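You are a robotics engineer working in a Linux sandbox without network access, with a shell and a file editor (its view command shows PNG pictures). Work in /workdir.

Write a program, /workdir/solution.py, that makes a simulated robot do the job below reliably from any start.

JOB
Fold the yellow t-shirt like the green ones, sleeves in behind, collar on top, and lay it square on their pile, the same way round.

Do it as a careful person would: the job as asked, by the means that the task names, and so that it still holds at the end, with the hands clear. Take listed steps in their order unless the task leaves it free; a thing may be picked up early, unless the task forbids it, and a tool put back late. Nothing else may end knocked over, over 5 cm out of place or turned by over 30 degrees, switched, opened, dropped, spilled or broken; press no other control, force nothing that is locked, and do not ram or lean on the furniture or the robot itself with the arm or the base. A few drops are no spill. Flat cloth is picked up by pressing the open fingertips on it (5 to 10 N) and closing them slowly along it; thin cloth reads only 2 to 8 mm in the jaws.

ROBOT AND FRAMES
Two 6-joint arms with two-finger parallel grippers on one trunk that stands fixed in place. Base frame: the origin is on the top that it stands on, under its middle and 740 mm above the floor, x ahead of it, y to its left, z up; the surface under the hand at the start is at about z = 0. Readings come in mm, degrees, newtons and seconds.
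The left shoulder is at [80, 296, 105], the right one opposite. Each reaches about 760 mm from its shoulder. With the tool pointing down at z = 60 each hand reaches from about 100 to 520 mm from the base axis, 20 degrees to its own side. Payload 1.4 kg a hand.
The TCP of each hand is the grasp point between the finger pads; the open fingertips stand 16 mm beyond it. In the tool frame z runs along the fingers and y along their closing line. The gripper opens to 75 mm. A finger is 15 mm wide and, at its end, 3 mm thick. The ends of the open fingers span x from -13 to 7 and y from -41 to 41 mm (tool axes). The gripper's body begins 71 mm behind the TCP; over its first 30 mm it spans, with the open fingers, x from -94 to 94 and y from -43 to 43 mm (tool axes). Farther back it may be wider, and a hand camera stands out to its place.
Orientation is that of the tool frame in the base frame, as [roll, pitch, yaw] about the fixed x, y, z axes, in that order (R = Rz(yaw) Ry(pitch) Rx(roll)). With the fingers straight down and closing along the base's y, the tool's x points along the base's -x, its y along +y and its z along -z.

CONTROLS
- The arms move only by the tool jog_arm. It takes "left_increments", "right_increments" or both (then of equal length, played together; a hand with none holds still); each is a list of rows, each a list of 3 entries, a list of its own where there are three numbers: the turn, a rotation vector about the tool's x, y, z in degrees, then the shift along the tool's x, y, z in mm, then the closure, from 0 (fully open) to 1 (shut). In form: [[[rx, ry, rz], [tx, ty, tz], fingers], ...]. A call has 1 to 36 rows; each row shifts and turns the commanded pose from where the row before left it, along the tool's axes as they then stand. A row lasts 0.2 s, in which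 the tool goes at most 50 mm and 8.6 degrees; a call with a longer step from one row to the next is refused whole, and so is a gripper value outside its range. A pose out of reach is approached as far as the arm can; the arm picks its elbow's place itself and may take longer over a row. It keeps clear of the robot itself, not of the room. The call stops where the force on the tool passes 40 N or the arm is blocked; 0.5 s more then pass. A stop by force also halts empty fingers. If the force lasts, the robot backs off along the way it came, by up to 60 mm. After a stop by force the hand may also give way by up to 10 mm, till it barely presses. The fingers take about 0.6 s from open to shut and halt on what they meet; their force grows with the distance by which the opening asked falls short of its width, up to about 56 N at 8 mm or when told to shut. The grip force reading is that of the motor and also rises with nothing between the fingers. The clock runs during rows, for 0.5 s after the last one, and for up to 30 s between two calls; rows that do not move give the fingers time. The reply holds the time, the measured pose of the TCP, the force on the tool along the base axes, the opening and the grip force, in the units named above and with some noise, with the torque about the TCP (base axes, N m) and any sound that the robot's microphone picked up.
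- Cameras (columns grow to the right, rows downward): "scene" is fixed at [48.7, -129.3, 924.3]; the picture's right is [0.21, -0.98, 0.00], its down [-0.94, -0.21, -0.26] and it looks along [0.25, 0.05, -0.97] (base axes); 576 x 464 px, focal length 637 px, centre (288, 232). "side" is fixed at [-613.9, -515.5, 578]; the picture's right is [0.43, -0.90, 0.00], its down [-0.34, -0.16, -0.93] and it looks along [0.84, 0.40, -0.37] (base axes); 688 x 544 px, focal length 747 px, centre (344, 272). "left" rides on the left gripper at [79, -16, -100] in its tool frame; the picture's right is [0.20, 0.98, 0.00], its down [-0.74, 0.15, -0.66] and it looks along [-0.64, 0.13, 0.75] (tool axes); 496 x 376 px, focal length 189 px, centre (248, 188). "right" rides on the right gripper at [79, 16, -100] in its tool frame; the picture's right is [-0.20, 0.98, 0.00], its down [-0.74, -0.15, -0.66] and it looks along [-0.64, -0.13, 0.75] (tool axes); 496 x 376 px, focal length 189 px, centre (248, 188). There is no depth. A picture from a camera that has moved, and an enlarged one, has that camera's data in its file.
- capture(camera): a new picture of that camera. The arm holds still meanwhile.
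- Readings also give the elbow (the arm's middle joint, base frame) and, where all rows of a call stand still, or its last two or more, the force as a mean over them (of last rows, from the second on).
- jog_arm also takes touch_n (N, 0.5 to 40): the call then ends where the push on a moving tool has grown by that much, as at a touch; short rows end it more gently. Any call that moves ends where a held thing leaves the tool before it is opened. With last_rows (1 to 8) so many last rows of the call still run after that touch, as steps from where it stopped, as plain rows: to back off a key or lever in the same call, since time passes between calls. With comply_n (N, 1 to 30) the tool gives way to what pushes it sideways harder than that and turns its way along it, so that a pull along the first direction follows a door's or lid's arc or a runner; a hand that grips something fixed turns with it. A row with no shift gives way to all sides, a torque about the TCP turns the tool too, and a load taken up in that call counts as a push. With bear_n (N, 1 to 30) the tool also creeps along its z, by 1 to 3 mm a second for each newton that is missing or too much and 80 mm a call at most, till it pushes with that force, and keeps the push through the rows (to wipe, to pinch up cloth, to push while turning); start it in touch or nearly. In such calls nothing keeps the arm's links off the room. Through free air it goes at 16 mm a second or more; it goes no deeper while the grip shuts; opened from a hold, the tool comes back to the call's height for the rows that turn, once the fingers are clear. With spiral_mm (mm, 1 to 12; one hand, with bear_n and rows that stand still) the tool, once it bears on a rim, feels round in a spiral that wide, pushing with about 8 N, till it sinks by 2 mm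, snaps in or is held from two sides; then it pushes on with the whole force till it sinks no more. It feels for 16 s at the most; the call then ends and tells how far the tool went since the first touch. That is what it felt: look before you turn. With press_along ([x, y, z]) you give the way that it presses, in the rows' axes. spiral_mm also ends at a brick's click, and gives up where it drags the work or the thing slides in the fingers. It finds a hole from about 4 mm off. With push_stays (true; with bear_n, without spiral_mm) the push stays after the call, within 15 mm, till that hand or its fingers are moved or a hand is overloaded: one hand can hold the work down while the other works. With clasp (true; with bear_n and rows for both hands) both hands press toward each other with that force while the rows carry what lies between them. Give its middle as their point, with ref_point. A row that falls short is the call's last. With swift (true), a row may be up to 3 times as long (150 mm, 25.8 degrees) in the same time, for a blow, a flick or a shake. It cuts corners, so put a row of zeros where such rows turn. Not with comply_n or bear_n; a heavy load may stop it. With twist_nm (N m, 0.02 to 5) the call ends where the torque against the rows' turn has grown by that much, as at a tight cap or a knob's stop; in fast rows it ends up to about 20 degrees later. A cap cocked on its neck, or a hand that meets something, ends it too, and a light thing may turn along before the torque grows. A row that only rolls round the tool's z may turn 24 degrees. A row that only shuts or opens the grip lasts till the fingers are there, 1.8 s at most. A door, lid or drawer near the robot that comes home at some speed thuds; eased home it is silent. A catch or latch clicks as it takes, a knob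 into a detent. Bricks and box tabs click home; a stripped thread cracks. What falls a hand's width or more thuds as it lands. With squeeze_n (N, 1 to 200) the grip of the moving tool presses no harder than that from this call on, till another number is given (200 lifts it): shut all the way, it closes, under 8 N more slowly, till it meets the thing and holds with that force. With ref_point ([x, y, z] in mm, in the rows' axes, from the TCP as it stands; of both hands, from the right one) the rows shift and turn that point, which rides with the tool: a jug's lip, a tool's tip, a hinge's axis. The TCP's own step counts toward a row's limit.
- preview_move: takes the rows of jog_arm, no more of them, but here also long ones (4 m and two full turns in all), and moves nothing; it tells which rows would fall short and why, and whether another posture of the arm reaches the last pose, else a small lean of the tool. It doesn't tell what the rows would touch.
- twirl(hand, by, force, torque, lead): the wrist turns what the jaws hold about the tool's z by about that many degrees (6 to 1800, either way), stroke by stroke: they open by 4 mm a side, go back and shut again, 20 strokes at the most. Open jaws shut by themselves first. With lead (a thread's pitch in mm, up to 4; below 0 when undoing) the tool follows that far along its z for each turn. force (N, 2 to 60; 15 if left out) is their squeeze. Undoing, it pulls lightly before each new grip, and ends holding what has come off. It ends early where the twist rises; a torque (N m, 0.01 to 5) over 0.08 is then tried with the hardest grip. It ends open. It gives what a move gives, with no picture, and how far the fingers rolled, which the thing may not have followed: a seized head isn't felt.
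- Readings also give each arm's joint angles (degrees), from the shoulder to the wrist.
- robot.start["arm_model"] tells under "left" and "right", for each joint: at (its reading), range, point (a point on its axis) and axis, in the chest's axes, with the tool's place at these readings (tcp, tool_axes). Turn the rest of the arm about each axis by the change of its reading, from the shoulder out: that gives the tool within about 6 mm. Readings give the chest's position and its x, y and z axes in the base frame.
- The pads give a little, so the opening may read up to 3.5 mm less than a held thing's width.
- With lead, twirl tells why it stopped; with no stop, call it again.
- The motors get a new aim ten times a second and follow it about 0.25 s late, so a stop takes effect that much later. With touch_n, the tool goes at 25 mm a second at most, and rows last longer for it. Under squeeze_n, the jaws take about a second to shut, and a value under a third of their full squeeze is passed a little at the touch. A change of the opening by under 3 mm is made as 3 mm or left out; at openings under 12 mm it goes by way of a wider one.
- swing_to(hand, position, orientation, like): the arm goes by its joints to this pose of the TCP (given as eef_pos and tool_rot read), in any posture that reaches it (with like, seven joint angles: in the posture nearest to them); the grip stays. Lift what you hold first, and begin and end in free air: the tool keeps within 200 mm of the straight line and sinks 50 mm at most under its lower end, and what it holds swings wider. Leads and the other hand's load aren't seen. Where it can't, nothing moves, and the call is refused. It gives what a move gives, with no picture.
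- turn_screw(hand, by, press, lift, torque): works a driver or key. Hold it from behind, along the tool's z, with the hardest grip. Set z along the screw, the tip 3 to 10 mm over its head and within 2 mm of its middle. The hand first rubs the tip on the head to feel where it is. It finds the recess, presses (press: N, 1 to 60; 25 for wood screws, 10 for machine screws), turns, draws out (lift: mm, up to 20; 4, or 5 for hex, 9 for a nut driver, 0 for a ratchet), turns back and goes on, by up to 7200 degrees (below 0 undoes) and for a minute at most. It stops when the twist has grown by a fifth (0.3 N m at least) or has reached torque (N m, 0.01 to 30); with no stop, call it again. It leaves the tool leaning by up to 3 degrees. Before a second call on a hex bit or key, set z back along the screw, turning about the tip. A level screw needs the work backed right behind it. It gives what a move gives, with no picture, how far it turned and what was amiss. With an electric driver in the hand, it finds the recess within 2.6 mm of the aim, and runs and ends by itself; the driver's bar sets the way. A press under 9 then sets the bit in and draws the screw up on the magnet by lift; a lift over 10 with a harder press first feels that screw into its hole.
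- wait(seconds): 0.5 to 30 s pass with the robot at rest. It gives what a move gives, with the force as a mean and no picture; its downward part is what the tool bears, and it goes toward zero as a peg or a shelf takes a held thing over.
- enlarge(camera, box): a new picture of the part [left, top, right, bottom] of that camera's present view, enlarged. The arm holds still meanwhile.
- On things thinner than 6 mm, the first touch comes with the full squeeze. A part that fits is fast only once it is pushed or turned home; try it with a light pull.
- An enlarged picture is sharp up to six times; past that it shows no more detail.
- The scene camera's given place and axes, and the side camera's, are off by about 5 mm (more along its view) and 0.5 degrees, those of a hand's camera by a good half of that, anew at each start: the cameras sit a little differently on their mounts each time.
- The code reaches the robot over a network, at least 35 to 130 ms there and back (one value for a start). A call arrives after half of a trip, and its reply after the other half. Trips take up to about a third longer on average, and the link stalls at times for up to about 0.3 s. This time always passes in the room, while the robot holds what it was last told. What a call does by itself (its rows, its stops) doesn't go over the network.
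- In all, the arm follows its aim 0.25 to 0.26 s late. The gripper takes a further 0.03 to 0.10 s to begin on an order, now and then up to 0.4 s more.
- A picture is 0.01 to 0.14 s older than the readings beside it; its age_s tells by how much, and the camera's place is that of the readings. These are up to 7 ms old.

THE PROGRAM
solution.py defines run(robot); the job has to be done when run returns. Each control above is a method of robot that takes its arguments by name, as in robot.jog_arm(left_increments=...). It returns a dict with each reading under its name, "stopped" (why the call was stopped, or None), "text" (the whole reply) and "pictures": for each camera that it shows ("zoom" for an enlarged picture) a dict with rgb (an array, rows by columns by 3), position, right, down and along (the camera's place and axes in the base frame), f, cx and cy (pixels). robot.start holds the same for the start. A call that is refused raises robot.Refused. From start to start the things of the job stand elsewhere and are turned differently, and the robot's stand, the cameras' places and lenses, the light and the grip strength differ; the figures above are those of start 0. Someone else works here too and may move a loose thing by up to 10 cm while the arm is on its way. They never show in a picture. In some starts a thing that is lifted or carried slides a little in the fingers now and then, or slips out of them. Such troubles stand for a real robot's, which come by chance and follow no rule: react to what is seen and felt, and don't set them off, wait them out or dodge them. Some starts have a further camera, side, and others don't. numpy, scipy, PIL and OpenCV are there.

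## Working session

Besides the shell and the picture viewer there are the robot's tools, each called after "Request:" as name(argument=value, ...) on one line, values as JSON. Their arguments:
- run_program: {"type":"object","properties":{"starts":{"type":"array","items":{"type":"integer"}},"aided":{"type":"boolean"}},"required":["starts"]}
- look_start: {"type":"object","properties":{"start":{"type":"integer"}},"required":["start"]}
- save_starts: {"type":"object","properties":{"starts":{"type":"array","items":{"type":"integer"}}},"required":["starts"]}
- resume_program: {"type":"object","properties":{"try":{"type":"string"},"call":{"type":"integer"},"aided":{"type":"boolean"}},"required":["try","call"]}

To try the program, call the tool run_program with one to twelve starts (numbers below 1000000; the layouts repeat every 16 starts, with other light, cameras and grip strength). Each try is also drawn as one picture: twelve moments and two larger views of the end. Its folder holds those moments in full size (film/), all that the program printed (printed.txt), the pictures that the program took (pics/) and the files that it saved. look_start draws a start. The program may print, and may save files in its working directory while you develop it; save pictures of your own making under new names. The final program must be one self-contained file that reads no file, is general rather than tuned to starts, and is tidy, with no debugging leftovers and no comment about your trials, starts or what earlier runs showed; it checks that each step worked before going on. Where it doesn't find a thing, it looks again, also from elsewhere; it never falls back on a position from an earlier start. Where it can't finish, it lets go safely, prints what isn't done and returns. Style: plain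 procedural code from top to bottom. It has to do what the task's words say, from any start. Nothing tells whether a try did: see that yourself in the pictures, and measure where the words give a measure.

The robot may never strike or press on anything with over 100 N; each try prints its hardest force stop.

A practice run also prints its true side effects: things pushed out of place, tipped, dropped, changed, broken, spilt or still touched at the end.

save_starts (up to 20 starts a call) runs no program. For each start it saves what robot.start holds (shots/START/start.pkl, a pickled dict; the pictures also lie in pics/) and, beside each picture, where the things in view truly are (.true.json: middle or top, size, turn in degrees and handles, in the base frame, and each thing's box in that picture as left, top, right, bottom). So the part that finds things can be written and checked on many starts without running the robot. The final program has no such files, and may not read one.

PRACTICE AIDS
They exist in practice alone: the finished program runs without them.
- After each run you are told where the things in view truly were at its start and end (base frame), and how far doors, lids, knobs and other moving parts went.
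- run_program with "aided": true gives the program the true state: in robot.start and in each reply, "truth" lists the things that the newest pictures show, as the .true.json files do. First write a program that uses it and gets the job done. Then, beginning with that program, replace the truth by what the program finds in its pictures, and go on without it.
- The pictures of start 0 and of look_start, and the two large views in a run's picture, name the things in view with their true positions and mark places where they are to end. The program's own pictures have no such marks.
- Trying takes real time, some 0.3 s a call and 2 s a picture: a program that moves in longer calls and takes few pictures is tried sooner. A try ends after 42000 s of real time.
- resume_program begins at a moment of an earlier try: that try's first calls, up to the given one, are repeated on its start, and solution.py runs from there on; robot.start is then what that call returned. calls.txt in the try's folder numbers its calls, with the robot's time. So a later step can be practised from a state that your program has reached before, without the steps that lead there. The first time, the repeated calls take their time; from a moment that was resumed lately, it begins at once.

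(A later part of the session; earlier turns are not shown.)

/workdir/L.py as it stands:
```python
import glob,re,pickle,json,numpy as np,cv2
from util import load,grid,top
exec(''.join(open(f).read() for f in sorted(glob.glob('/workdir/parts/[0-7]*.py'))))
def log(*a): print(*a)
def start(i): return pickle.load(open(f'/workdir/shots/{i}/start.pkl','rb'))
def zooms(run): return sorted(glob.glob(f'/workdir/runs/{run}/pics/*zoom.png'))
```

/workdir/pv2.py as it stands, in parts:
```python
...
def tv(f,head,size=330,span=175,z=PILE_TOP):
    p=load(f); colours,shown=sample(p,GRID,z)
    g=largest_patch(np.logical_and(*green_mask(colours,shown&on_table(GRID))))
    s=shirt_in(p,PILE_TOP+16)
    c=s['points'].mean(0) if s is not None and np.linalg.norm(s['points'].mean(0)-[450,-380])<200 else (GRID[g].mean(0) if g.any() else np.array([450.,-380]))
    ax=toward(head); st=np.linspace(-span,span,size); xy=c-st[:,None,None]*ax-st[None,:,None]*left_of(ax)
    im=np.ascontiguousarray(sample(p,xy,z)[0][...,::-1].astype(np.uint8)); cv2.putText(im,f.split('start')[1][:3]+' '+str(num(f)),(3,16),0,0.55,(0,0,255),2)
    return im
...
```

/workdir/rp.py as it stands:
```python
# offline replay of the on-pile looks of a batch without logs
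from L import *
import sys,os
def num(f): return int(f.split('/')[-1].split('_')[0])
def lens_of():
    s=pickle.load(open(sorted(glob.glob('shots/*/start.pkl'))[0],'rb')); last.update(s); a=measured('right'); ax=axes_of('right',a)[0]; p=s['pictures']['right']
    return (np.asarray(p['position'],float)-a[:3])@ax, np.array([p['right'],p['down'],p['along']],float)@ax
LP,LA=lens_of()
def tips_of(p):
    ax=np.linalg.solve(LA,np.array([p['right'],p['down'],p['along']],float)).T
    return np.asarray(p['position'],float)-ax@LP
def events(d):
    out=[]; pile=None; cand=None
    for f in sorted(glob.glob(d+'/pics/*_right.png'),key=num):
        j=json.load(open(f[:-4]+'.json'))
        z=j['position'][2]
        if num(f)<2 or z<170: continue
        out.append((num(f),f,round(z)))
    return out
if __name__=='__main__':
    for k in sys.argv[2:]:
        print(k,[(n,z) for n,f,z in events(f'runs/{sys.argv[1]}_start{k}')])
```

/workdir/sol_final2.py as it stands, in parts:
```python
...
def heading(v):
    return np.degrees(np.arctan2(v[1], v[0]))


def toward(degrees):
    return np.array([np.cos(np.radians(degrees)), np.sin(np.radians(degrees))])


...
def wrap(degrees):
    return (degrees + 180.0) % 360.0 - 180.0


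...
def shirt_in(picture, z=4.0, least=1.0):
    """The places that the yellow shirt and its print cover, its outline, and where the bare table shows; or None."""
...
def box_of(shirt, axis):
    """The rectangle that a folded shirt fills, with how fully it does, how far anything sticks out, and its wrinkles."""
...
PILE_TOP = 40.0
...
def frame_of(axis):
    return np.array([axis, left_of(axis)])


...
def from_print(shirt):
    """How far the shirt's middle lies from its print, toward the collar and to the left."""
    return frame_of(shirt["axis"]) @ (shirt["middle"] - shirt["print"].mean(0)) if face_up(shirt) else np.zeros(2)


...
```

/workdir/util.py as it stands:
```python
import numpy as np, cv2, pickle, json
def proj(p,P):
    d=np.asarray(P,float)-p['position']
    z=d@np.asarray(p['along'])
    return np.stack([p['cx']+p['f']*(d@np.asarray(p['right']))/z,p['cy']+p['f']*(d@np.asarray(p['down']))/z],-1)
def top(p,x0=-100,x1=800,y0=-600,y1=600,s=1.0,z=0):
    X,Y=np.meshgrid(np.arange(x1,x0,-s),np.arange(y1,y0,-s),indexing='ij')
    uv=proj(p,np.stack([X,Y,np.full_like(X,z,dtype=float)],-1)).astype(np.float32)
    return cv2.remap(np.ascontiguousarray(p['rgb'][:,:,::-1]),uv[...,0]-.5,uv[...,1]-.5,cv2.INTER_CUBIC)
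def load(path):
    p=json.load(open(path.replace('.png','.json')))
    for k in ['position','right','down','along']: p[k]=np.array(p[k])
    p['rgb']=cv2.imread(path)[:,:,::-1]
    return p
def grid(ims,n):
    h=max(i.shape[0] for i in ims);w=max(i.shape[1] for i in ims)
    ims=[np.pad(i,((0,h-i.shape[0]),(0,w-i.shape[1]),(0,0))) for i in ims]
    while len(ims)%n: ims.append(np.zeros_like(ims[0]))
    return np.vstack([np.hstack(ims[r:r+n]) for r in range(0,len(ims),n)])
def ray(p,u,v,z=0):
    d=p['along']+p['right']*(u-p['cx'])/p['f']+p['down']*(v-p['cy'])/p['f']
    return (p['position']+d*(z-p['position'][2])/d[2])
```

Request:
run_program(starts=[412,413,414,415,416,417,418,419,420,421,422,423], aided=false)

```text
start 412: the program ran to its end; ended at 402 s after 225 calls; force stops 0; side effects: none; picture: runs/060_start412/film.png
truly, at the start (base frame, mm): yellow stamped t-shirt middle [228.0, -173.0, 30.0], its own corners (two of the hem, then the upper outer ends) [[195.0, -189.0, 2.0], [161.0, -141.0, 2.0], [174.0, -181.0, 23.0], [252.0, -148.0, 2.0]], the middle of its top edge [207.0, -104.0, 2.0], 21% lying open; folded green t-shirt middle [493.0, -341.0, 31.0], turned -45.0 degrees; folded green t-shirt middle [498.0, -332.0, 10.0], turned -48.0 degrees
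truly, at the end (base frame, mm): yellow stamped t-shirt middle [473.0, -352.0, 57.0], its own corners (two of the hem, then the upper outer ends) [[526.0, -300.0, 49.0], [525.0, -314.0, 52.0], [496.0, -351.0, 51.0], [412.0, -311.0, 50.0]], the middle of its top edge [551.0, -264.0, 43.0], 26% lying open; folded green t-shirt middle [493.0, -341.0, 31.0], turned -45.0 degrees; folded green t-shirt middle [498.0, -332.0, 10.0], turned -48.0 degrees
Beginning again at 183 s: the t-shirt is not folded neatly
The t-shirt lies folded on the pile.

start 413: the program ran to its end; ended at 426 s after 238 calls; force stops 0; side effects: none; picture: runs/060_start413/film.png
truly, at the start (base frame, mm): yellow stamped t-shirt middle [228.0, -173.0, 30.0], its own corners (two of the hem, then the upper outer ends) [[195.0, -189.0, 2.0], [161.0, -141.0, 2.0], [174.0, -181.0, 23.0], [252.0, -148.0, 2.0]], the middle of its top edge [207.0, -104.0, 2.0], 21% lying open; folded green t-shirt middle [450.0, -528.0, 31.0], turned -41.0 degrees; folded green t-shirt middle [453.0, -515.0, 10.0], turned -43.0 degrees
truly, at the end (base frame, mm): yellow stamped t-shirt middle [430.0, -529.0, 57.0], its own corners (two of the hem, then the upper outer ends) [[469.0, -475.0, 49.0], [503.0, -511.0, 50.0], [482.0, -618.0, 58.0], [422.0, -448.0, 51.0]], the middle of its top edge [521.0, -460.0, 44.0], 26% lying open; folded green t-shirt middle [444.0, -520.0, 31.0], turned -50.0 degrees; folded green t-shirt middle [454.0, -505.0, 10.0], turned -50.0 degrees
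The t-shirt lies folded on the pile.

start 414: the program ran to its end; ended at 799 s after 440 calls; force stops 1, the hardest at 40 N; side effects: none; picture: runs/060_start414/film.png
truly, at the start (base frame, mm): yellow stamped t-shirt middle [228.0, -173.0, 30.0], its own corners (two of the hem, then the upper outer ends) [[195.0, -189.0, 2.0], [161.0, -141.0, 2.0], [174.0, -181.0, 23.0], [252.0, -148.0, 2.0]], the middle of its top edge [207.0, -104.0, 2.0], 21% lying open; folded green t-shirt middle [449.0, -374.0, 31.0], turned -75.0 degrees; folded green t-shirt middle [453.0, -366.0, 10.0], turned -77.0 degrees
truly, at the end (base frame, mm): yellow stamped t-shirt middle [439.0, -382.0, 59.0], its own corners (two of the hem, then the upper outer ends) [[506.0, -347.0, 73.0], [495.0, -371.0, 50.0], [493.0, -415.0, 51.0], [432.0, -395.0, 47.0]], the middle of its top edge [515.0, -337.0, 43.0], 26% lying open; folded green t-shirt middle [447.0, -368.0, 31.0], turned -73.0 degrees; folded green t-shirt middle [452.0, -364.0, 10.0], turned -76.0 degrees
Beginning again at 198 s: the t-shirt is not folded to the size of the others
Beginning again at 415 s: the t-shirt is not folded neatly on the table
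The t-shirt lies folded on the pile.

start 415: the program ran to its end; ended at 593 s after 328 calls; force stops 0; side effects: none; picture: runs/060_start415/film.png
truly, at the start (base frame, mm): yellow stamped t-shirt middle [228.0, -173.0, 30.0], its own corners (two of the hem, then the upper outer ends) [[195.0, -189.0, 2.0], [161.0, -141.0, 2.0], [174.0, -181.0, 23.0], [252.0, -148.0, 2.0]], the middle of its top edge [207.0, -104.0, 2.0], 21% lying open; folded green t-shirt middle [479.0, -364.0, 31.0], turned -40.0 degrees; folded green t-shirt middle [482.0, -350.0, 10.0], turned -42.0 degrees
truly, at the end (base frame, mm): yellow stamped t-shirt middle [481.0, -374.0, 57.0], its own corners (two of the hem, then the upper outer ends) [[512.0, -311.0, 49.0], [539.0, -343.0, 51.0], [499.0, -363.0, 52.0], [434.0, -307.0, 47.0]], the middle of its top edge [537.0, -289.0, 43.0], 27% lying open; folded green t-shirt middle [479.0, -364.0, 31.0], turned -39.0 degrees; folded green t-shirt middle [482.0, -350.0, 10.0], turned -42.0 degrees
Beginning again at 159 s: the t-shirt is not the same way round as the others
Beginning again at 372 s: the t-shirt is not folded to the size of the others
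The t-shirt lies folded on the pile.

start 416: the program ran to its end; ended at 436 s after 238 calls; force stops 0; side effects: none; picture: runs/060_start416/film.png
truly, at the start (base frame, mm): yellow stamped t-shirt middle [228.0, -173.0, 30.0], its own corners (two of the hem, then the upper outer ends) [[195.0, -189.0, 2.0], [161.0, -141.0, 2.0], [174.0, -181.0, 23.0], [252.0, -148.0, 2.0]], the middle of its top edge [207.0, -104.0, 2.0], 21% lying open; folded green t-shirt middle [449.0, -400.0, 31.0], turned -61.0 degrees; folded green t-shirt middle [455.0, -392.0, 10.0], turned -63.0 degrees
truly, at the end (base frame, mm): yellow stamped t-shirt middle [440.0, -404.0, 56.0], its own corners (two of the hem, then the upper outer ends) [[499.0, -344.0, 54.0], [532.0, -396.0, 55.0], [492.0, -428.0, 55.0], [450.0, -437.0, 63.0]], the middle of its top edge [521.0, -335.0, 43.0], 27% lying open; folded green t-shirt middle [449.0, -400.0, 31.0], turned -61.0 degrees; folded green t-shirt middle [455.0, -392.0, 10.0], turned -63.0 degrees
Beginning again at 203 s: the t-shirt is not folded to the size of the others
The t-shirt lies folded on the pile.

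start 417: the program ran to its end; ended at 1259 s after 658 calls; force stops 0; side effects: none; picture: runs/060_start417/film.png
truly, at the start (base frame, mm): yellow stamped t-shirt middle [228.0, -173.0, 30.0], its own corners (two of the hem, then the upper outer ends) [[195.0, -189.0, 2.0], [161.0, -141.0, 2.0], [174.0, -181.0, 23.0], [252.0, -148.0, 2.0]], the middle of its top edge [207.0, -104.0, 2.0], 21% lying open; folded green t-shirt middle [397.0, -492.0, 31.0], turned -24.0 degrees; folded green t-shirt middle [397.0, -480.0, 10.0], turned -27.0 degrees
truly, at the end (base frame, mm): yellow stamped t-shirt middle [409.0, -507.0, 55.0], its own corners (two of the hem, then the upper outer ends) [[431.0, -433.0, 51.0], [475.0, -459.0, 48.0], [467.0, -535.0, 51.0], [393.0, -482.0, 51.0]], the middle of its top edge [463.0, -411.0, 43.0], 27% lying open; folded green t-shirt middle [390.0, -472.0, 10.0], turned -34.0 degrees; folded green t-shirt middle [404.0, -492.0, 31.0], turned -33.0 degrees
Beginning again at 196 s: the t-shirt is not folded to the size of the others
Beginning again at 779 s: the t-shirt is not folded to the size of the others
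The t-shirt lies folded on the pile.

start 418: the program ran to its end; ended at 188 s after 109 calls; force stops 0; side effects: none; picture: runs/060_start418/film.png
truly, at the start (base frame, mm): yellow stamped t-shirt middle [228.0, -173.0, 30.0], its own corners (two of the hem, then the upper outer ends) [[195.0, -189.0, 2.0], [161.0, -141.0, 2.0], [174.0, -181.0, 23.0], [252.0, -148.0, 2.0]], the middle of its top edge [207.0, -104.0, 2.0], 21% lying open; folded green t-shirt middle [500.0, -366.0, 31.0], turned -57.0 degrees; folded green t-shirt middle [508.0, -360.0, 10.0], turned -60.0 degrees
truly, at the end (base frame, mm): yellow stamped t-shirt middle [504.0, -367.0, 56.0], its own corners (two of the hem, then the upper outer ends) [[561.0, -306.0, 58.0], [574.0, -342.0, 49.0], [558.0, -374.0, 52.0], [535.0, -412.0, 59.0]], the middle of its top edge [596.0, -300.0, 43.0], 27% lying open; folded green t-shirt middle [498.0, -361.0, 31.0], turned -55.0 degrees; folded green t-shirt middle [507.0, -356.0, 10.0], turned -58.0 degrees
The t-shirt lies folded on the pile.

start 419: the program ran to its end; ended at 392 s after 234 calls; force stops 0; side effects: none; picture: runs/060_start419/film.png
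truly, at the start (base frame, mm): yellow stamped t-shirt middle [228.0, -173.0, 30.0], its own corners (two of the hem, then the upper outer ends) [[195.0, -189.0, 2.0], [161.0, -141.0, 2.0], [174.0, -181.0, 23.0], [252.0, -148.0, 2.0]], the middle of its top edge [207.0, -104.0, 2.0], 21% lying open; folded green t-shirt middle [450.0, -426.0, 31.0], turned -71.0 degrees; folded green t-shirt middle [453.0, -417.0, 10.0], turned -73.0 degrees
truly, at the end (base frame, mm): yellow stamped t-shirt middle [440.0, -422.0, 63.0], its own corners (two of the hem, then the upper outer ends) [[485.0, -490.0, 43.0], [478.0, -415.0, 71.0], [486.0, -470.0, 64.0], [450.0, -399.0, 43.0]], the middle of its top edge [542.0, -370.0, 43.0], 26% lying open; folded green t-shirt middle [446.0, -409.0, 31.0], turned -65.0 degrees; folded green t-shirt middle [452.0, -409.0, 10.0], turned -70.0 degrees
Beginning again at 175 s: the t-shirt is not folded to the size of the others
The t-shirt lies folded on the pile.

start 420: the program ran to its end; ended at 1700 s after 933 calls; force stops 3, the hardest at 40 N; side effects: none; picture: runs/060_start420/film.png
truly, at the start (base frame, mm): yellow stamped t-shirt middle [228.0, -173.0, 30.0], its own corners (two of the hem, then the upper outer ends) [[195.0, -189.0, 2.0], [161.0, -141.0, 2.0], [174.0, -181.0, 23.0], [252.0, -148.0, 2.0]], the middle of its top edge [207.0, -104.0, 2.0], 21% lying open; folded green t-shirt middle [472.0, -367.0, 31.0], turned -62.0 degrees; folded green t-shirt middle [478.0, -359.0, 10.0], turned -64.0 degrees
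truly, at the end (base frame, mm): yellow stamped t-shirt middle [467.0, -356.0, 57.0], its own corners (two of the hem, then the upper outer ends) [[492.0, -271.0, 59.0], [574.0, -380.0, 53.0], [529.0, -435.0, 53.0], [454.0, -297.0, 59.0]], the middle of its top edge [554.0, -292.0, 43.0], 28% lying open; folded green t-shirt middle [468.0, -354.0, 31.0], turned -57.0 degrees; folded green t-shirt middle [476.0, -350.0, 10.0], turned -60.0 degrees
Beginning again at 163 s: the t-shirt is not the same way round as the others
Beginning again at 436 s: the t-shirt does not lie square on the pile
Beginning again at 657 s: the t-shirt is not folded neatly on the table
Beginning again at 885 s: the t-shirt is not the same way round as the others
Beginning again at 1102 s: the t-shirt is not the same way round as the others
Beginning again at 1422 s: the t-shirt is not the same way round as the others
The t-shirt lies folded on the pile.

start 421: the program ran to its end; ended at 963 s after 487 calls; force stops 0; side effects: none; picture: runs/060_start421/film.png
truly, at the start (base frame, mm): yellow stamped t-shirt middle [228.0, -173.0, 30.0], its own corners (two of the hem, then the upper outer ends) [[195.0, -189.0, 2.0], [161.0, -141.0, 2.0], [174.0, -181.0, 23.0], [252.0, -148.0, 2.0]], the middle of its top edge [207.0, -104.0, 2.0], 21% lying open; folded green t-shirt middle [474.0, -321.0, 31.0], turned -73.0 degrees; folded green t-shirt middle [477.0, -312.0, 10.0], turned -76.0 degrees
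truly, at the end (base frame, mm): yellow stamped t-shirt middle [455.0, -323.0, 58.0], its own corners (two of the hem, then the upper outer ends) [[526.0, -275.0, 51.0], [524.0, -322.0, 52.0], [479.0, -365.0, 62.0], [451.0, -374.0, 64.0]], the middle of its top edge [558.0, -281.0, 43.0], 25% lying open; folded green t-shirt middle [474.0, -321.0, 31.0], turned -73.0 degrees; folded green t-shirt middle [477.0, -312.0, 10.0], turned -76.0 degrees
Beginning again at 191 s: the t-shirt is not folded neatly
The t-shirt lies folded on the pile.

start 422: the program ran to its end; ended at 3021 s after 1688 calls; force stops 1, the hardest at 40 N; side effects: none; picture: runs/060_start422/film.png
truly, at the start (base frame, mm): yellow stamped t-shirt middle [228.0, -173.0, 30.0], its own corners (two of the hem, then the upper outer ends) [[195.0, -189.0, 2.0], [161.0, -141.0, 2.0], [174.0, -181.0, 23.0], [252.0, -148.0, 2.0]], the middle of its top edge [207.0, -104.0, 2.0], 21% lying open; folded green t-shirt middle [525.0, -378.0, 31.0], turned -11.0 degrees; folded green t-shirt middle [524.0, -370.0, 10.0], turned -14.0 degrees
truly, at the end (base frame, mm): yellow stamped t-shirt middle [459.0, -386.0, 52.0], its own corners (two of the hem, then the upper outer ends) [[447.0, -320.0, 79.0], [392.0, -304.0, 5.0], [526.0, -351.0, 43.0], [438.0, -397.0, 49.0]], the middle of its top edge [471.0, -336.0, 56.0], 18% lying open; folded green t-shirt middle [544.0, -382.0, 10.0], turned -13.0 degrees
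Beginning again at 225 s: the t-shirt is not the same way round as the others
Beginning again at 737 s: the t-shirt does not lie square on the pile
Beginning again at 1068 s: the t-shirt is not the same way round as the others
Beginning again at 1285 s: the t-shirt is not folded neatly on the table
Beginning again at 1602 s: the t-shirt is not folded to the size of the others
Beginning again at 1848 s: the t-shirt is not folded to the size of the others
Beginning again at 2177 s: the t-shirt is not folded to the size of the others
Beginning again at 2758 s: the t-shirt is not folded to the size of the others
Not done: the t-shirt is not the same way round as the others

start 423: the program ran to its end; ended at 724 s after 405 calls; force stops 2, the hardest at 40 N; side effects: none; picture: runs/060_start423/film.png
truly, at the start (base frame, mm): yellow stamped t-shirt middle [228.0, -173.0, 30.0], its own corners (two of the hem, then the upper outer ends) [[195.0, -189.0, 2.0], [161.0, -141.0, 2.0], [174.0, -181.0, 23.0], [252.0, -148.0, 2.0]], the middle of its top edge [207.0, -104.0, 2.0], 21% lying open; folded green t-shirt middle [406.0, -432.0, 31.0], turned -29.0 degrees; folded green t-shirt middle [404.0, -417.0, 10.0], turned -31.0 degrees
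truly, at the end (base frame, mm): yellow stamped t-shirt middle [399.0, -422.0, 56.0], its own corners (two of the hem, then the upper outer ends) [[448.0, -358.0, 50.0], [455.0, -379.0, 48.0], [464.0, -425.0, 52.0], [369.0, -378.0, 51.0]], the middle of its top edge [473.0, -335.0, 44.0], 25% lying open; folded green t-shirt middle [404.0, -417.0, 31.0], turned -47.0 degrees; folded green t-shirt middle [407.0, -398.0, 10.0], turned -41.0 degrees
Beginning again at 154 s: the t-shirt is not folded neatly on the table
Beginning again at 459 s: the t-shirt is not folded to the size of the others
The t-shirt lies folded on the pile.
```

```bash
cd /workdir; cat fin.py; echo ----; cat rp3.py; echo ----; cat rp2.py; echo ----; cat pv2.py; for s in 412 413 414 415 416 417 418 419 420 421 422 423; do echo $s $(ls runs/060_start$s/pics/*right.png | tail -4 | xargs -n1 basename); done; ls runs/060_start412/film
```

```text
from L import *
from sv2 import tt
import sys
def log(*a): pass
def topview(f,size=330):
    p=load(f); s=shirt_in(p,PILE_TOP+16)
    if s is None: return cv2.resize(cv2.imread(f),(size,size))
    ax=unit(s['points'].mean(0)-s['print'].mean(0)) if len(s['print']) else toward(45)
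    b=box_of(s,ax); st=np.linspace(-165,165,size); xy=b['middle']-st[:,None,None]*b['axis']-st[None,:,None]*left_of(b['axis'])
    return np.ascontiguousarray(sample(p,xy,PILE_TOP+10)[0][...,::-1].astype(np.uint8))
if __name__=='__main__':
    cols=int(sys.argv[2]); ims=[]; size=min(2000//cols,340)
    for a in sys.argv[3:]:
        if a.isdigit():
            while len(ims)%cols: ims.append(np.zeros((size,size,3),np.uint8))
            d=f'runs/{sys.argv[1]}_start{a}'; continue
        f=glob.glob(f"{d}/pics/{a[:3]}_{dict(s='scene',S='scene',W='scene',r='right',l='left',z='zoom',v='right')[a[3]]}.png")[0]
        im={'s':lambda: tt(load(f),50,380,70,400,330/size),'S':lambda: tt(load(f),-30,470,-20,480,500/size),'W':lambda: tt(load(f),-100,600,-130,570,700/size),'v':lambda: topview(f,size)}.get(a[3],lambda: cv2.resize(cv2.imread(f)[:300,80:420] if a[3] in 'rl' else cv2.imread(f),(size,size)))()
        cv2.putText(im,d.split('start')[1]+' '+a,(3,16),0,0.55,(0,0,255),2); ims.append(im[:size,:size])
    cv2.imwrite('v/a.png',grid(ims,cols))
----
import L; L.log=lambda *a:None
import rp2; from rp2 import *
import sys
def attempts(batch,k):
    d=f'runs/{batch}_start{k}'; ev=events(d); out=[]; pile=None
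    for i,(n,f,z) in enumerate(ev):
        if z<280 or 300<z<410 and out and n-out[-1][0]<4: continue
        nxt=ev[i+1] if i+1<len(ev) else None
        if nxt and nxt[2]<280 and nxt[0]-n<5:
            j=i+1
            while j+1<len(ev) and ev[j+1][2]<280: j+=1
            pile=pile_of(f,ev[j][1]); pile['n']=n; continue
        if pile is not None and 15<n-pile['n']<45 and not (out and out[-1][2] is pile): out.append((n,f,pile))
    return out
if __name__=='__main__':
    ims=[]
    for k in sys.argv[2:]:
        for n,f,pile in attempts(sys.argv[1],int(k)):
            s=seen(f,pile); show(f'{k} {n}',s,pile,f); ims.append(tv(f,HEAD[int(k)%16],285,200))
    cv2.imwrite('v/a.png',grid(ims,7))
----
from pv2 import *
np.set_printoptions(suppress=True,linewidth=220,precision=1)
def seen(f,pile):
    p=load(f); picture=drooped(p,tips_of(p),pile['droop'])
    shirt=shirt_in(picture,PILE_TOP+16.0)
    if shirt is None: return None
    box,(colours,shown)=box_of(shirt,pile['axis']),sample(picture,GRID,PILE_TOP)
    green=GRID[ndimage.binary_opening(np.logical_and(*green_mask(colours,shown&on_table(GRID))))]
    beyond=(np.abs((green-box['middle'])@frame_of(box['axis']).T)-0.5*box['size']).max(1)
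    return {**shirt,**box,'green':np.sort(np.append(np.zeros(80),beyond[beyond<140.0]))[-80]}
def pile_of(fv,fc):
    p=load(fv); t=tips_of(p); pile=pile_in(p,t)
    if fc:
        c=load(fc); corner=pile_corner(c,tips_of(c),pile['axis'])
        if corner is not None:
            closer=pile_in(p,t,corner+PILE_CORNER@frame_of(pile['axis']))
            if closer['sure']: return closer
    return pile
def show(tag,s,pile,f):
    if s is None: print(tag,None); return
    e=np.percentile((s['points']-pile['middle'])@frame_of(pile['axis']).T,[0.1,99.9],axis=0)
    tc=frame_of(s['axis'])@(s['middle']-s['print'].mean(0)) if face_up(s) else np.zeros(2)
    cam=np.array(load(f)['position']); 
    print(tag,'size',s['size'].round(),'ext',(e[1]-e[0]).round(),'fill %.2f out %.0f wr %.3f green %.0f'%(s['fill'],s['out'],s['wrinkles'],s['green']),'miss',miss_of(s,pile).round(),'edges',(np.abs(e)-0.5*FOLDED).round().ravel(),'col',tc.round(),'cam',(frame_of(pile['axis'])@(cam[:2]-pile['middle'])).round(),round(cam[2]),'|',(fault_of(s,pile,0.0) or 'OK')[12:])
def P(k,n): return f'runs/055_start{k}/pics/{n:03d}_right.png'
if __name__=='__main__':
    for k,h,hc,v,c,a,b in [(410,96,99,112,115,136,158),(410,96,99,310,312,339,360),(410,96,99,737,739,759,779),(410,96,99,888,890,908,928),(406,101,None,121,123,148,175),(411,98,101,116,119,140,165),(407,104,106,121,123,144,169)]:
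        home=pile_of(P(k,h),hc and P(k,hc)); pile=pile_of(P(k,v),P(k,c))
        s=seen(P(k,a),pile); show(f'{k} {a}',s,pile,P(k,a))
        p2={**home,'axis':pile['axis']}; t=seen(P(k,b),p2)
        p2['middle']=pile['middle']+t['middle']-s['middle']; p2['axis']=toward(heading(pile['axis'])+heading(t['axis'])-heading(s['axis']))
        show(f'{k} {b}',t,p2,P(k,b)); print('     home',home['middle'].round(),home['droop'].round(),'near',pile['middle'].round(),pile['droop'].round(),'end',p2['middle'].round())
----
from rp import *
def tv(f,head,size=330,span=175,z=PILE_TOP):
    p=load(f); colours,shown=sample(p,GRID,z)
    g=largest_patch(np.logical_and(*green_mask(colours,shown&on_table(GRID))))
    s=shirt_in(p,PILE_TOP+16)
    c=s['points'].mean(0) if s is not None and np.linalg.norm(s['points'].mean(0)-[450,-380])<200 else (GRID[g].mean(0) if g.any() else np.array([450.,-380]))
    ax=toward(head); st=np.linspace(-span,span,size); xy=c-st[:,None,None]*ax-st[None,:,None]*left_of(ax)
    im=np.ascontiguousarray(sample(p,xy,z)[0][...,::-1].astype(np.uint8)); cv2.putText(im,f.split('start')[1][:3]+' '+str(num(f)),(3,16),0,0.55,(0,0,255),2)
    return im
HEAD=[29,66,33,19,28,17,79,61,38,22,64,58,45,49,15,50]
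if __name__=='__main__':
    ims=[]; cols=int(sys.argv[2]); size=min(2000//cols,400)
    for a in sys.argv[3:]:
        if a[0]=='s': k=int(a[1:]); continue
        ims.append(tv(f'runs/{sys.argv[1]}_start{k}/pics/{int(a):03d}_right.png',HEAD[k%16],size))
    cv2.imwrite('v/a.png',grid(ims,cols))
412 240_right.png 242_right.png 253_right.png 255_right.png
413 228_right.png 241_right.png 243_right.png 269_right.png
414 447_right.png 449_right.png 470_right.png 472_right.png
415 346_right.png 348_right.png 359_right.png 361_right.png
416 250_right.png 255_right.png 266_right.png 268_right.png
417 660_right.png 670_right.png 672_right.png 694_right.png
418 108_right.png 111_right.png 126_right.png 128_right.png
419 248_right.png 250_right.png 261_right.png 263_right.png
420 946_right.png 952_right.png 964_right.png 966_right.png
421 499_right.png 505_right.png 515_right.png 517_right.png
422 938_right.png 981_right.png 983_right.png 995_right.png
423 411_right.png 414_right.png 430_right.png 441_right.png
00_0s.png
01_39s.png
02_68s.png
03_97s.png
04_118s.png
05_164s.png
06_212s.png
07_276s.png
08_289s.png
09_316s.png
10_347s.png
11_402s.png
```

View /workdir/runs/060_start412/film.png

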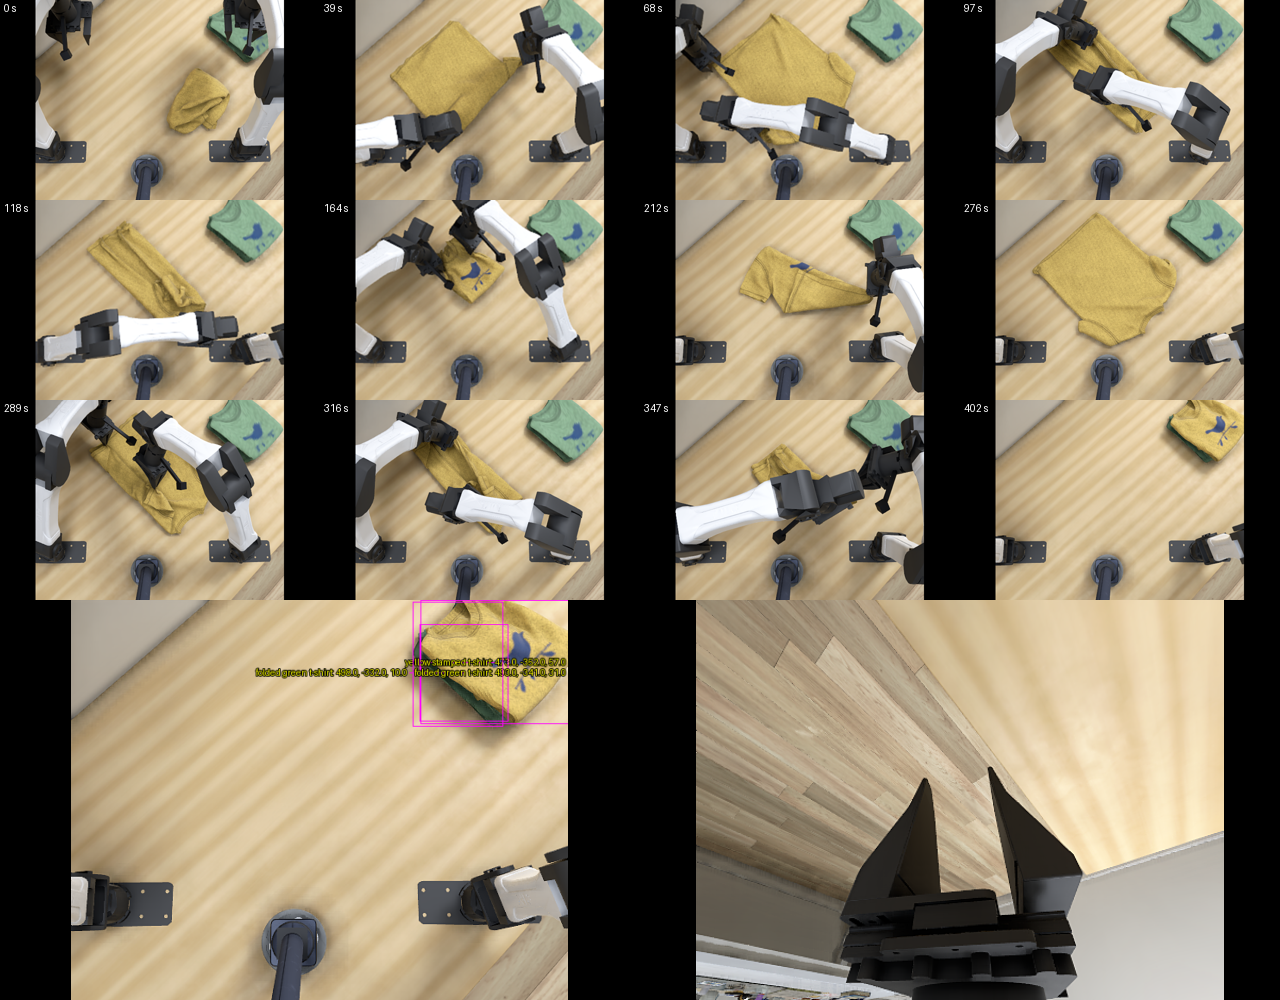

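```bash
cd /workdir; ls runs/060_start422/pics | sort -n | tail -8; python pv2.py 060 4 s412 253 s413 269 s414 470 s415 359 s416 266 s417 694 s418 126 s419 261 s420 964 s421 515 s423 441 s422 $(ls runs/060_start422/pics | grep right | sort -n | tail -1 | cut -d_ -f1); cp v/a.png v/end060.png
python - <<'E'
import numpy as np
T={412:((473,-352),(493,-341),-45,(551,-264),(498,-332),(493,-341,-45)),
413:((430,-529),(444,-520),-50,(521,-460),(454,-505),(450,-528,-41)),
414:((439,-382),(447,-368),-73,(515,-337),(452,-364),(449,-374,-75)),
415:((481,-374),(479,-364),-39,(537,-289),(482,-350),(479,-364,-40)),
416:((440,-404),(449,-400),-61,(521,-335),(455,-392),(449,-400,-61)),
417:((409,-507),(404,-492),-33,(463,-411),(390,-472),(397,-492,-24)),
418:((504,-367),(498,-361),-55,(596,-300),(507,-356),(500,-366,-57)),
419:((440,-422),(446,-409),-65,(542,-370),(452,-409),(450,-426,-71)),
420:((467,-356),(468,-354),-57,(554,-292),(476,-350),(472,-367,-62)),
421:((455,-323),(474,-321),-73,(558,-281),(477,-312),(474,-321,-73)),
423:((399,-422),(404,-417),-47,(473,-335),(407,-398),(406,-432,-29))}
for k,(y,g,t,n,l,g0) in T.items():
    a=np.radians(t+90); F=np.array([[np.cos(a),np.sin(a)],[-np.sin(a),np.cos(a)]])
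    print(k,'yellow-upper',(F@np.subtract(y,g)).round(),'neck',(F@np.subtract(n,g)).round(),'yellow-lower',(F@np.subtract(y,l)).round(),'pile moved',round(np.hypot(g[0]-g0[0],g[1]-g0[1])),t-g0[2])
E
```

```text
1705_right.json
1705_right.png
1707_left.json
1707_left.png
1708_right.json
1708_right.png
1718_right.json
1718_right.png
412 yellow-upper [-22.   6.] neck [95. 13.] yellow-lower [-32.   4.] pile moved 0 0
413 yellow-upper [-17.   2.] neck [98. -4.] yellow-lower [-34.  -3.] pile moved 10 -9
414 yellow-upper [-12. -11.] neck [74. 10.] yellow-lower [-18. -13.] pile moved 6 2
415 yellow-upper [-7. -8.] neck [95.  2.] yellow-lower [-19. -14.] pile moved 0 1
416 yellow-upper [-10.   1.] neck [94. 22.] yellow-lower [-19.  -3.] pile moved 0 0
417 yellow-upper [-10. -12.] neck [100.  -5.] yellow-lower [-19. -35.] pile moved 7 -9
418 yellow-upper [ 1. -8.] neck [115.  -6.] yellow-lower [-9. -7.] pile moved 5 2
419 yellow-upper [-11.  -9.] neck [103.  -5.] yellow-lower [-16.  -7.] pile moved 17 6
420 yellow-upper [-2. -1.] neck [106.   5.] yellow-lower [-11.  -0.] pile moved 14 5
421 yellow-upper [-19.   4.] neck [92. 14.] yellow-lower [-24.  -4.] pile moved 0 0
423 yellow-upper [-7. -0.] neck [106.  13.] yellow-lower [-22. -12.] pile moved 15 -18
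```

View /workdir/v/end060.png

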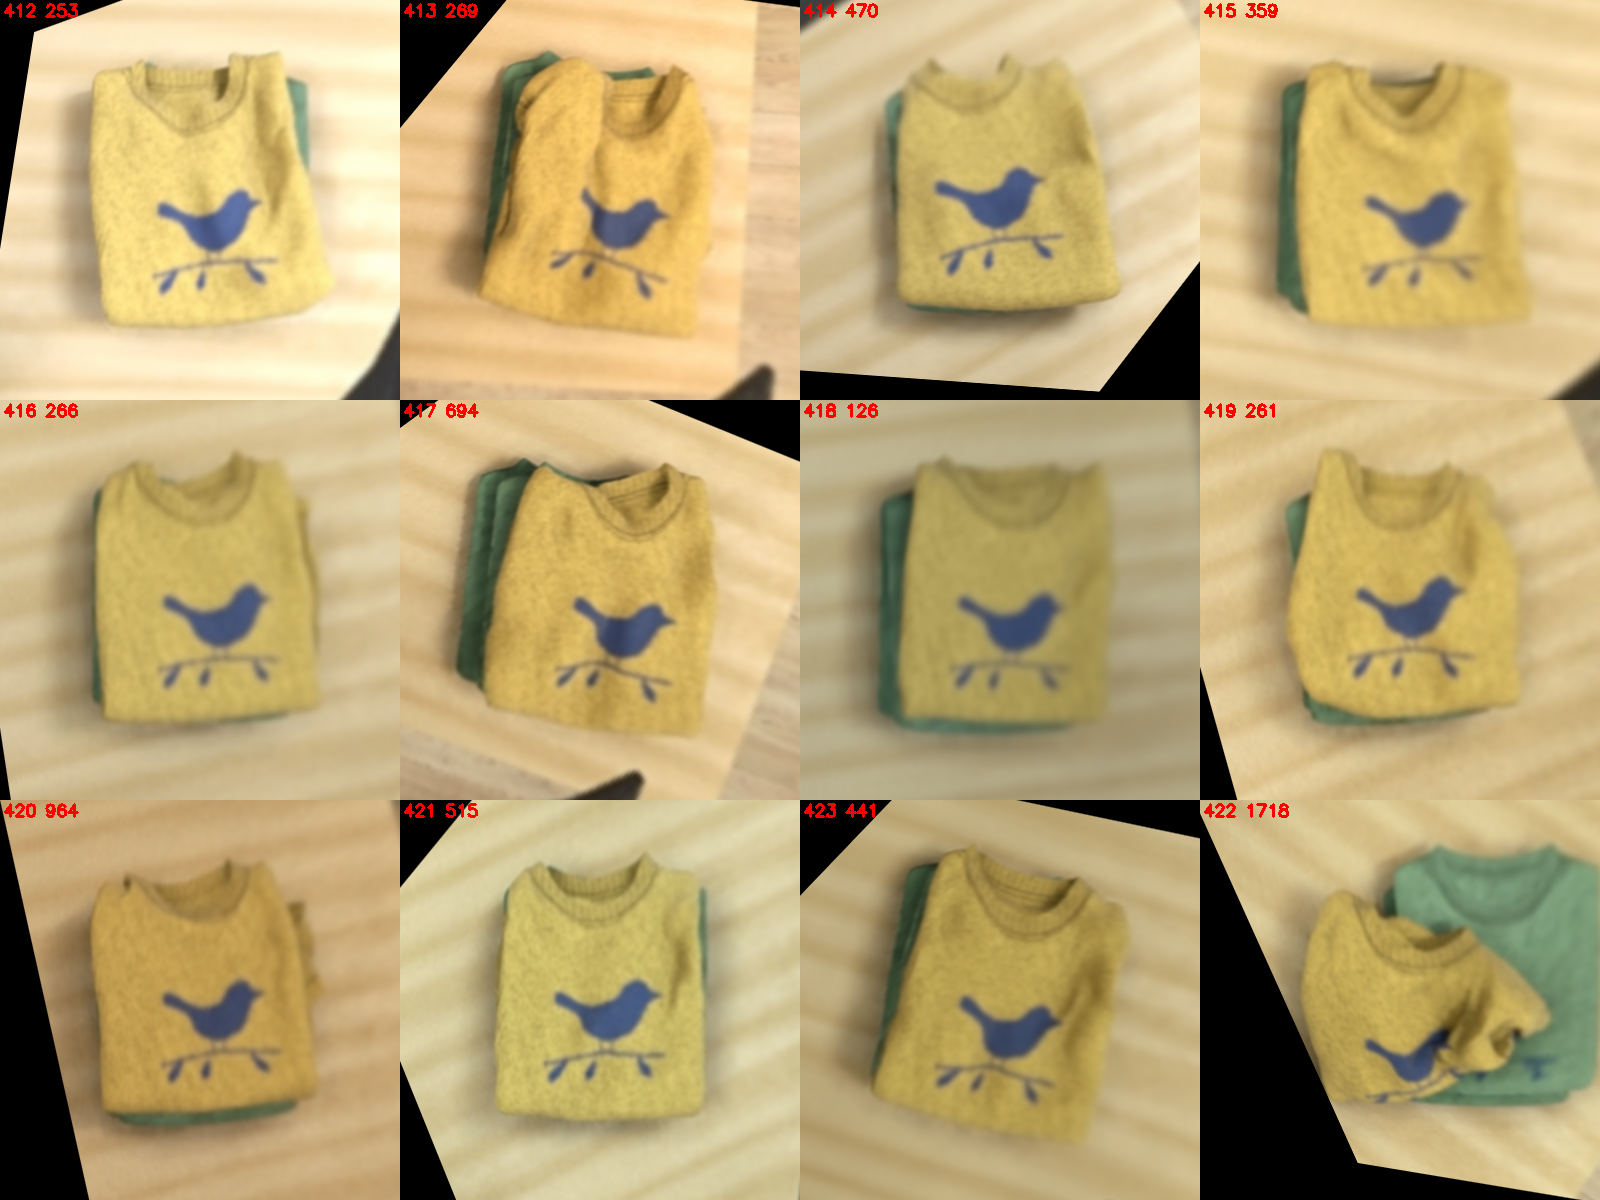

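```bash
cd /workdir; python - <<'E'
import L; L.log=lambda *a:None
from pv2 import *
np.set_printoptions(suppress=True,linewidth=200,precision=1)
# true heading of the upper green shirt at the end
END={412:(253,45),413:(269,40),414:(470,17),415:(359,51),416:(266,29),417:(694,57),418:(126,35),419:(261,25),420:(964,33),421:(515,17),423:(441,43)}
ims=[]
for k,(n,h) in END.items():
    f=f'runs/060_start{k}/pics/{n:03d}_right.png'; p=load(f); s=shirt_in(p,PILE_TOP+16); b=box_of(s,toward(h))
    loc=(s['points']-b['middle'])@frame_of(b['axis']).T; e=np.percentile(loc,[0.1,99.9],axis=0)
    print(k,'size',b['size'].round(),'extent',(e[1]-e[0]).round(),'fill %.2f out %.0f wrinkles %.3f'%(b['fill'],b['out'],b['wrinkles']),'turn %.0f'%wrap(heading(b['axis'])-h),'from print',from_print({**s,**b}).round())
for k,ns in ((413,(241,243,269)),(417,(670,672,694)),(420,(964,966)),(412,(255,))):
    for n in ns:
        im=tv(f'runs/060_start{k}/pics/{n:03d}_right.png',END[k][1],600,160,PILE_TOP+10)
        cv2.line(im,(20,580),(20+int(25*600/320),580),(0,0,255),3); ims.append(im)
cv2.imwrite('v/b.png',grid(ims,3))
E
python rp3.py 060 412 413 414 415 416 417 418 419 420 421 422 423 2>&1 | cut -c1-230; cp v/a.png v/att060.png
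```

```text
412 size [218. 183.] extent [226. 190.] fill 0.98 out 8 wrinkles 0.032 turn 9 from print [27.  8.]
413 size [215. 175.] extent [224. 184.] fill 0.97 out 10 wrinkles 0.041 turn 0 from print [20. 20.]
414 size [200. 176.] extent [210. 183.] fill 0.96 out 10 wrinkles 0.028 turn 2 from print [10. -3.]
415 size [217. 186.] extent [224. 194.] fill 0.98 out 8 wrinkles 0.028 turn 1 from print [20. 19.]
416 size [213. 185.] extent [220. 190.] fill 0.98 out 9 wrinkles 0.018 turn 3 from print [22. 16.]
417 size [214. 183.] extent [223. 188.] fill 0.96 out 11 wrinkles 0.031 turn 3 from print [24. 21.]
418 size [213. 174.] extent [217. 176.] fill 1.00 out 6 wrinkles 0.025 turn -5 from print [24. 13.]
419 size [209. 188.] extent [224. 195.] fill 0.94 out 13 wrinkles 0.027 turn -8 from print [15. 13.]
420 size [199. 183.] extent [206. 190.] fill 0.98 out 10 wrinkles 0.023 turn 0 from print [18. 15.]
421 size [208. 172.] extent [217. 174.] fill 0.99 out 12 wrinkles 0.030 turn 0 from print [17. 11.]
423 size [217. 178.] extent [223. 183.] fill 0.99 out 8 wrinkles 0.034 turn 4 from print [25. 11.]
412 132 size [212. 192.] ext [229. 198.] fill 0.96 out 13 wr 0.031 green 1 miss [-1. -2.  3.] edges [-4.  7.  5.  4.] col [30.  6.] cam [-161.   85.] 435 | 
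412 253 size [222. 187.] ext [229. 202.] fill 0.98 out 8 wr 0.031 green 8 miss [-9.  8.  7.] edges [ 8.  8. -7.  8.] col [27.  8.] cam [-76.  45.] 452 | 
413 241 size [226. 200.] ext [234. 211.] fill 0.98 out 8 wr 0.030 green 0 miss [-2.  7.  4.] edges [ 2.  8.  4. 17.] col [13. 23.] cam [-124.   70.] 435 | 
414 137 size [210. 209.] ext [221. 225.] fill 0.94 out 12 wr 0.034 green 0 miss [ -2. -10.   2.] edges [-3. 33. -4.  6.] col [16. 20.] cam [-134.    8.] 435 | is not folded to the size of the others
414 470 size [212. 184.] ext [221. 192.] fill 0.96 out 10 wr 0.027 green 1 miss [-3. -1.  2.] edges [-4.  8. -4. -1.] col [11. -3.] cam [-141.   11.] 435 | 
415 111 size [205. 283.] ext [248. 290.] fill 0.82 out 16 wr 0.053 green 26 miss [-10.  50.  24.] edges [ 26.  -6.  -6. 110.] col [48. 41.] cam [  8. 176.] 537 | is not the same way round as the others
415 234 size [228. 197.] ext [237. 219.] fill 0.97 out 14 wr 0.034 green 0 miss [-16.  16.  -8.] edges [ 21.   1. -12.  32.] col [30.  2.] cam [ 14. 167.] 537 | is not folded to the size of the others
415 359 size [222. 187.] ext [227. 199.] fill 0.98 out 8 wr 0.028 green 13 miss [-0. -9.  3.] edges [-1. 19.  0. -7.] col [21. 20.] cam [ 11. 170.] 536 | 
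416 134 size [221. 207.] ext [235. 217.] fill 0.97 out 13 wr 0.044 green 3 miss [ 7. -6.  3.] edges [-6. 26. 13.  5.] col [34.  2.] cam [-119.   64.] 436 | is not folded to the size of the others
416 266 size [214. 190.] ext [223. 194.] fill 0.98 out 9 wr 0.019 green 0 miss [-1.  1.  3.] edges [-5.  5. -1.  4.] col [22. 15.] cam [-101.  137.] 544 | 
417 137 size [199. 206.] ext [219. 212.] fill 0.96 out 8 wr 0.036 green 12 miss [-3. -6. -9.] edges [-5. 14. -3. 12.] col [12. 11.] cam [ 31. 183.] 539 | is not folded to the size of the others
417 448 size [195. 185.] ext [200. 192.] fill 0.97 out 7 wr 0.040 green 19 miss [ 3. -3.  1.] edges [-19.   6.  -9.  -1.] col [33. 12.] cam [-97. 117.] 438 | is not folded to the size of the others
417 670 size [210. 194.] ext [218. 198.] fill 0.97 out 10 wr 0.029 green 10 miss [ 6. -7.  3.] edges [-14.  15.   4.  -2.] col [15. 22.] cam [-89.  98.] 436 | 
418 126 size [215. 180.] ext [219. 182.] fill 0.99 out 5 wr 0.025 green 17 miss [10. -4.  0.] edges [-15.   2.   6.  -6.] col [24. 12.] cam [-78. 187.] 537 | 
419 129 size [217. 213.] ext [233. 234.] fill 0.93 out 13 wr 0.053 green 0 miss [-6.  5.  7.] edges [ 2. 26.  3. 22.] col [20. 38.] cam [-123.   57.] 434 | is not folded to the size of the others
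419 261 size [214. 195.] ext [233. 202.] fill 0.94 out 12 wr 0.026 green 6 miss [ 4. -0. -5.] edges [-7.  5. 13. 11.] col [15. 13.] cam [-114.  114.] 541 | 
420 114 size [219. 202.] ext [225. 206.] fill 0.98 out 9 wr 0.025 green 8 miss [10. 11. -1.] edges [-12.  -2.   9.  22.] col [ 9. 16.] cam [-171.   26.] 432 | is not the same way round as the others
420 265 size [221. 197.] ext [226. 204.] fill 0.99 out 7 wr 0.022 green 6 miss [ 9. 15.  1.] edges [-11.  -5.   9.  23.] col [24.  6.] cam [-48. 163.] 537 | does not lie square on the pile
420 531 size [227. 207.] ext [240. 213.] fill 0.98 out 9 wr 0.037 green 0 miss [-4.  4. -3.] edges [ 8.  8.  4. 19.] col [10. 16.] cam [-150.   24.] 435 | is not the same way round as the others
420 653 size [241. 206.] ext [249. 227.] fill 0.93 out 19 wr 0.047 green 0 miss [-28.  -0.  -5.] edges [ 38.  12. -17.  29.] col [-0. 30.] cam [-152.   24.] 435 | is not the same way round as the others
420 823 size [222. 202.] ext [236. 209.] fill 0.97 out 8 wr 0.033 green 14 miss [ -1. -12.   5.] edges [ 1. 23.  7. -0.] col [ 5. 29.] cam [-133.   99.] 558 | is not the same way round as the others
420 964 size [217. 200.] ext [227. 209.] fill 0.98 out 11 wr 0.022 green 6 miss [11.  7.  2.] edges [-14.   8.  13.  16.] col [20. 15.] cam [-126.   98.] 547 | 
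421 132 size [216. 176.] ext [224. 183.] fill 0.96 out 9 wr 0.037 green 8 miss [ 5. 11.  3.] edges [-10. -10.   6.   8.] col [29. 13.] cam [-169.  -40.] 434 | is not folded neatly
421 515 size [215. 177.] ext [224. 180.] fill 0.99 out 11 wr 0.029 green 0 miss [-8.  8.  1.] edges [  3. -10.  -7.   4.] col [18. 12.] cam [-94.   4.] 453 | 
422 169 size [204. 170.] ext [244. 186.] fill 0.79 out 10 wr 0.061 green 29 miss [-16.  -6. -24.] edges [ 27.   8. -11.  -8.] col [0. 0.] cam [ 92. 161.] 538 | is not the same way round as the others
422 443 size [211. 200.] ext [218. 206.] fill 0.97 out 7 wr 0.035 green 0 miss [-11. -13.  -1.] edges [  4.  23. -14.  -3.] col [31.  2.] cam [-20. 181.] 543 | does not lie square on the pile
423 288 size [215. 220.] ext [222. 231.] fill 0.96 out 8 wr 0.033 green 7 miss [  4. -10.  -3.] edges [-7. 28.  2. 17.] col [12. 14.] cam [-102.  106.] 440 | is not folded to the size of the others
423 411 size [214. 185.] ext [222. 195.] fill 0.99 out 10 wr 0.036 green 5 miss [ 3. -1.  5.] edges [-5.  8. -1.  1.] col [18. 11.] cam [-111.   86.] 439 | is not folded neatly
```

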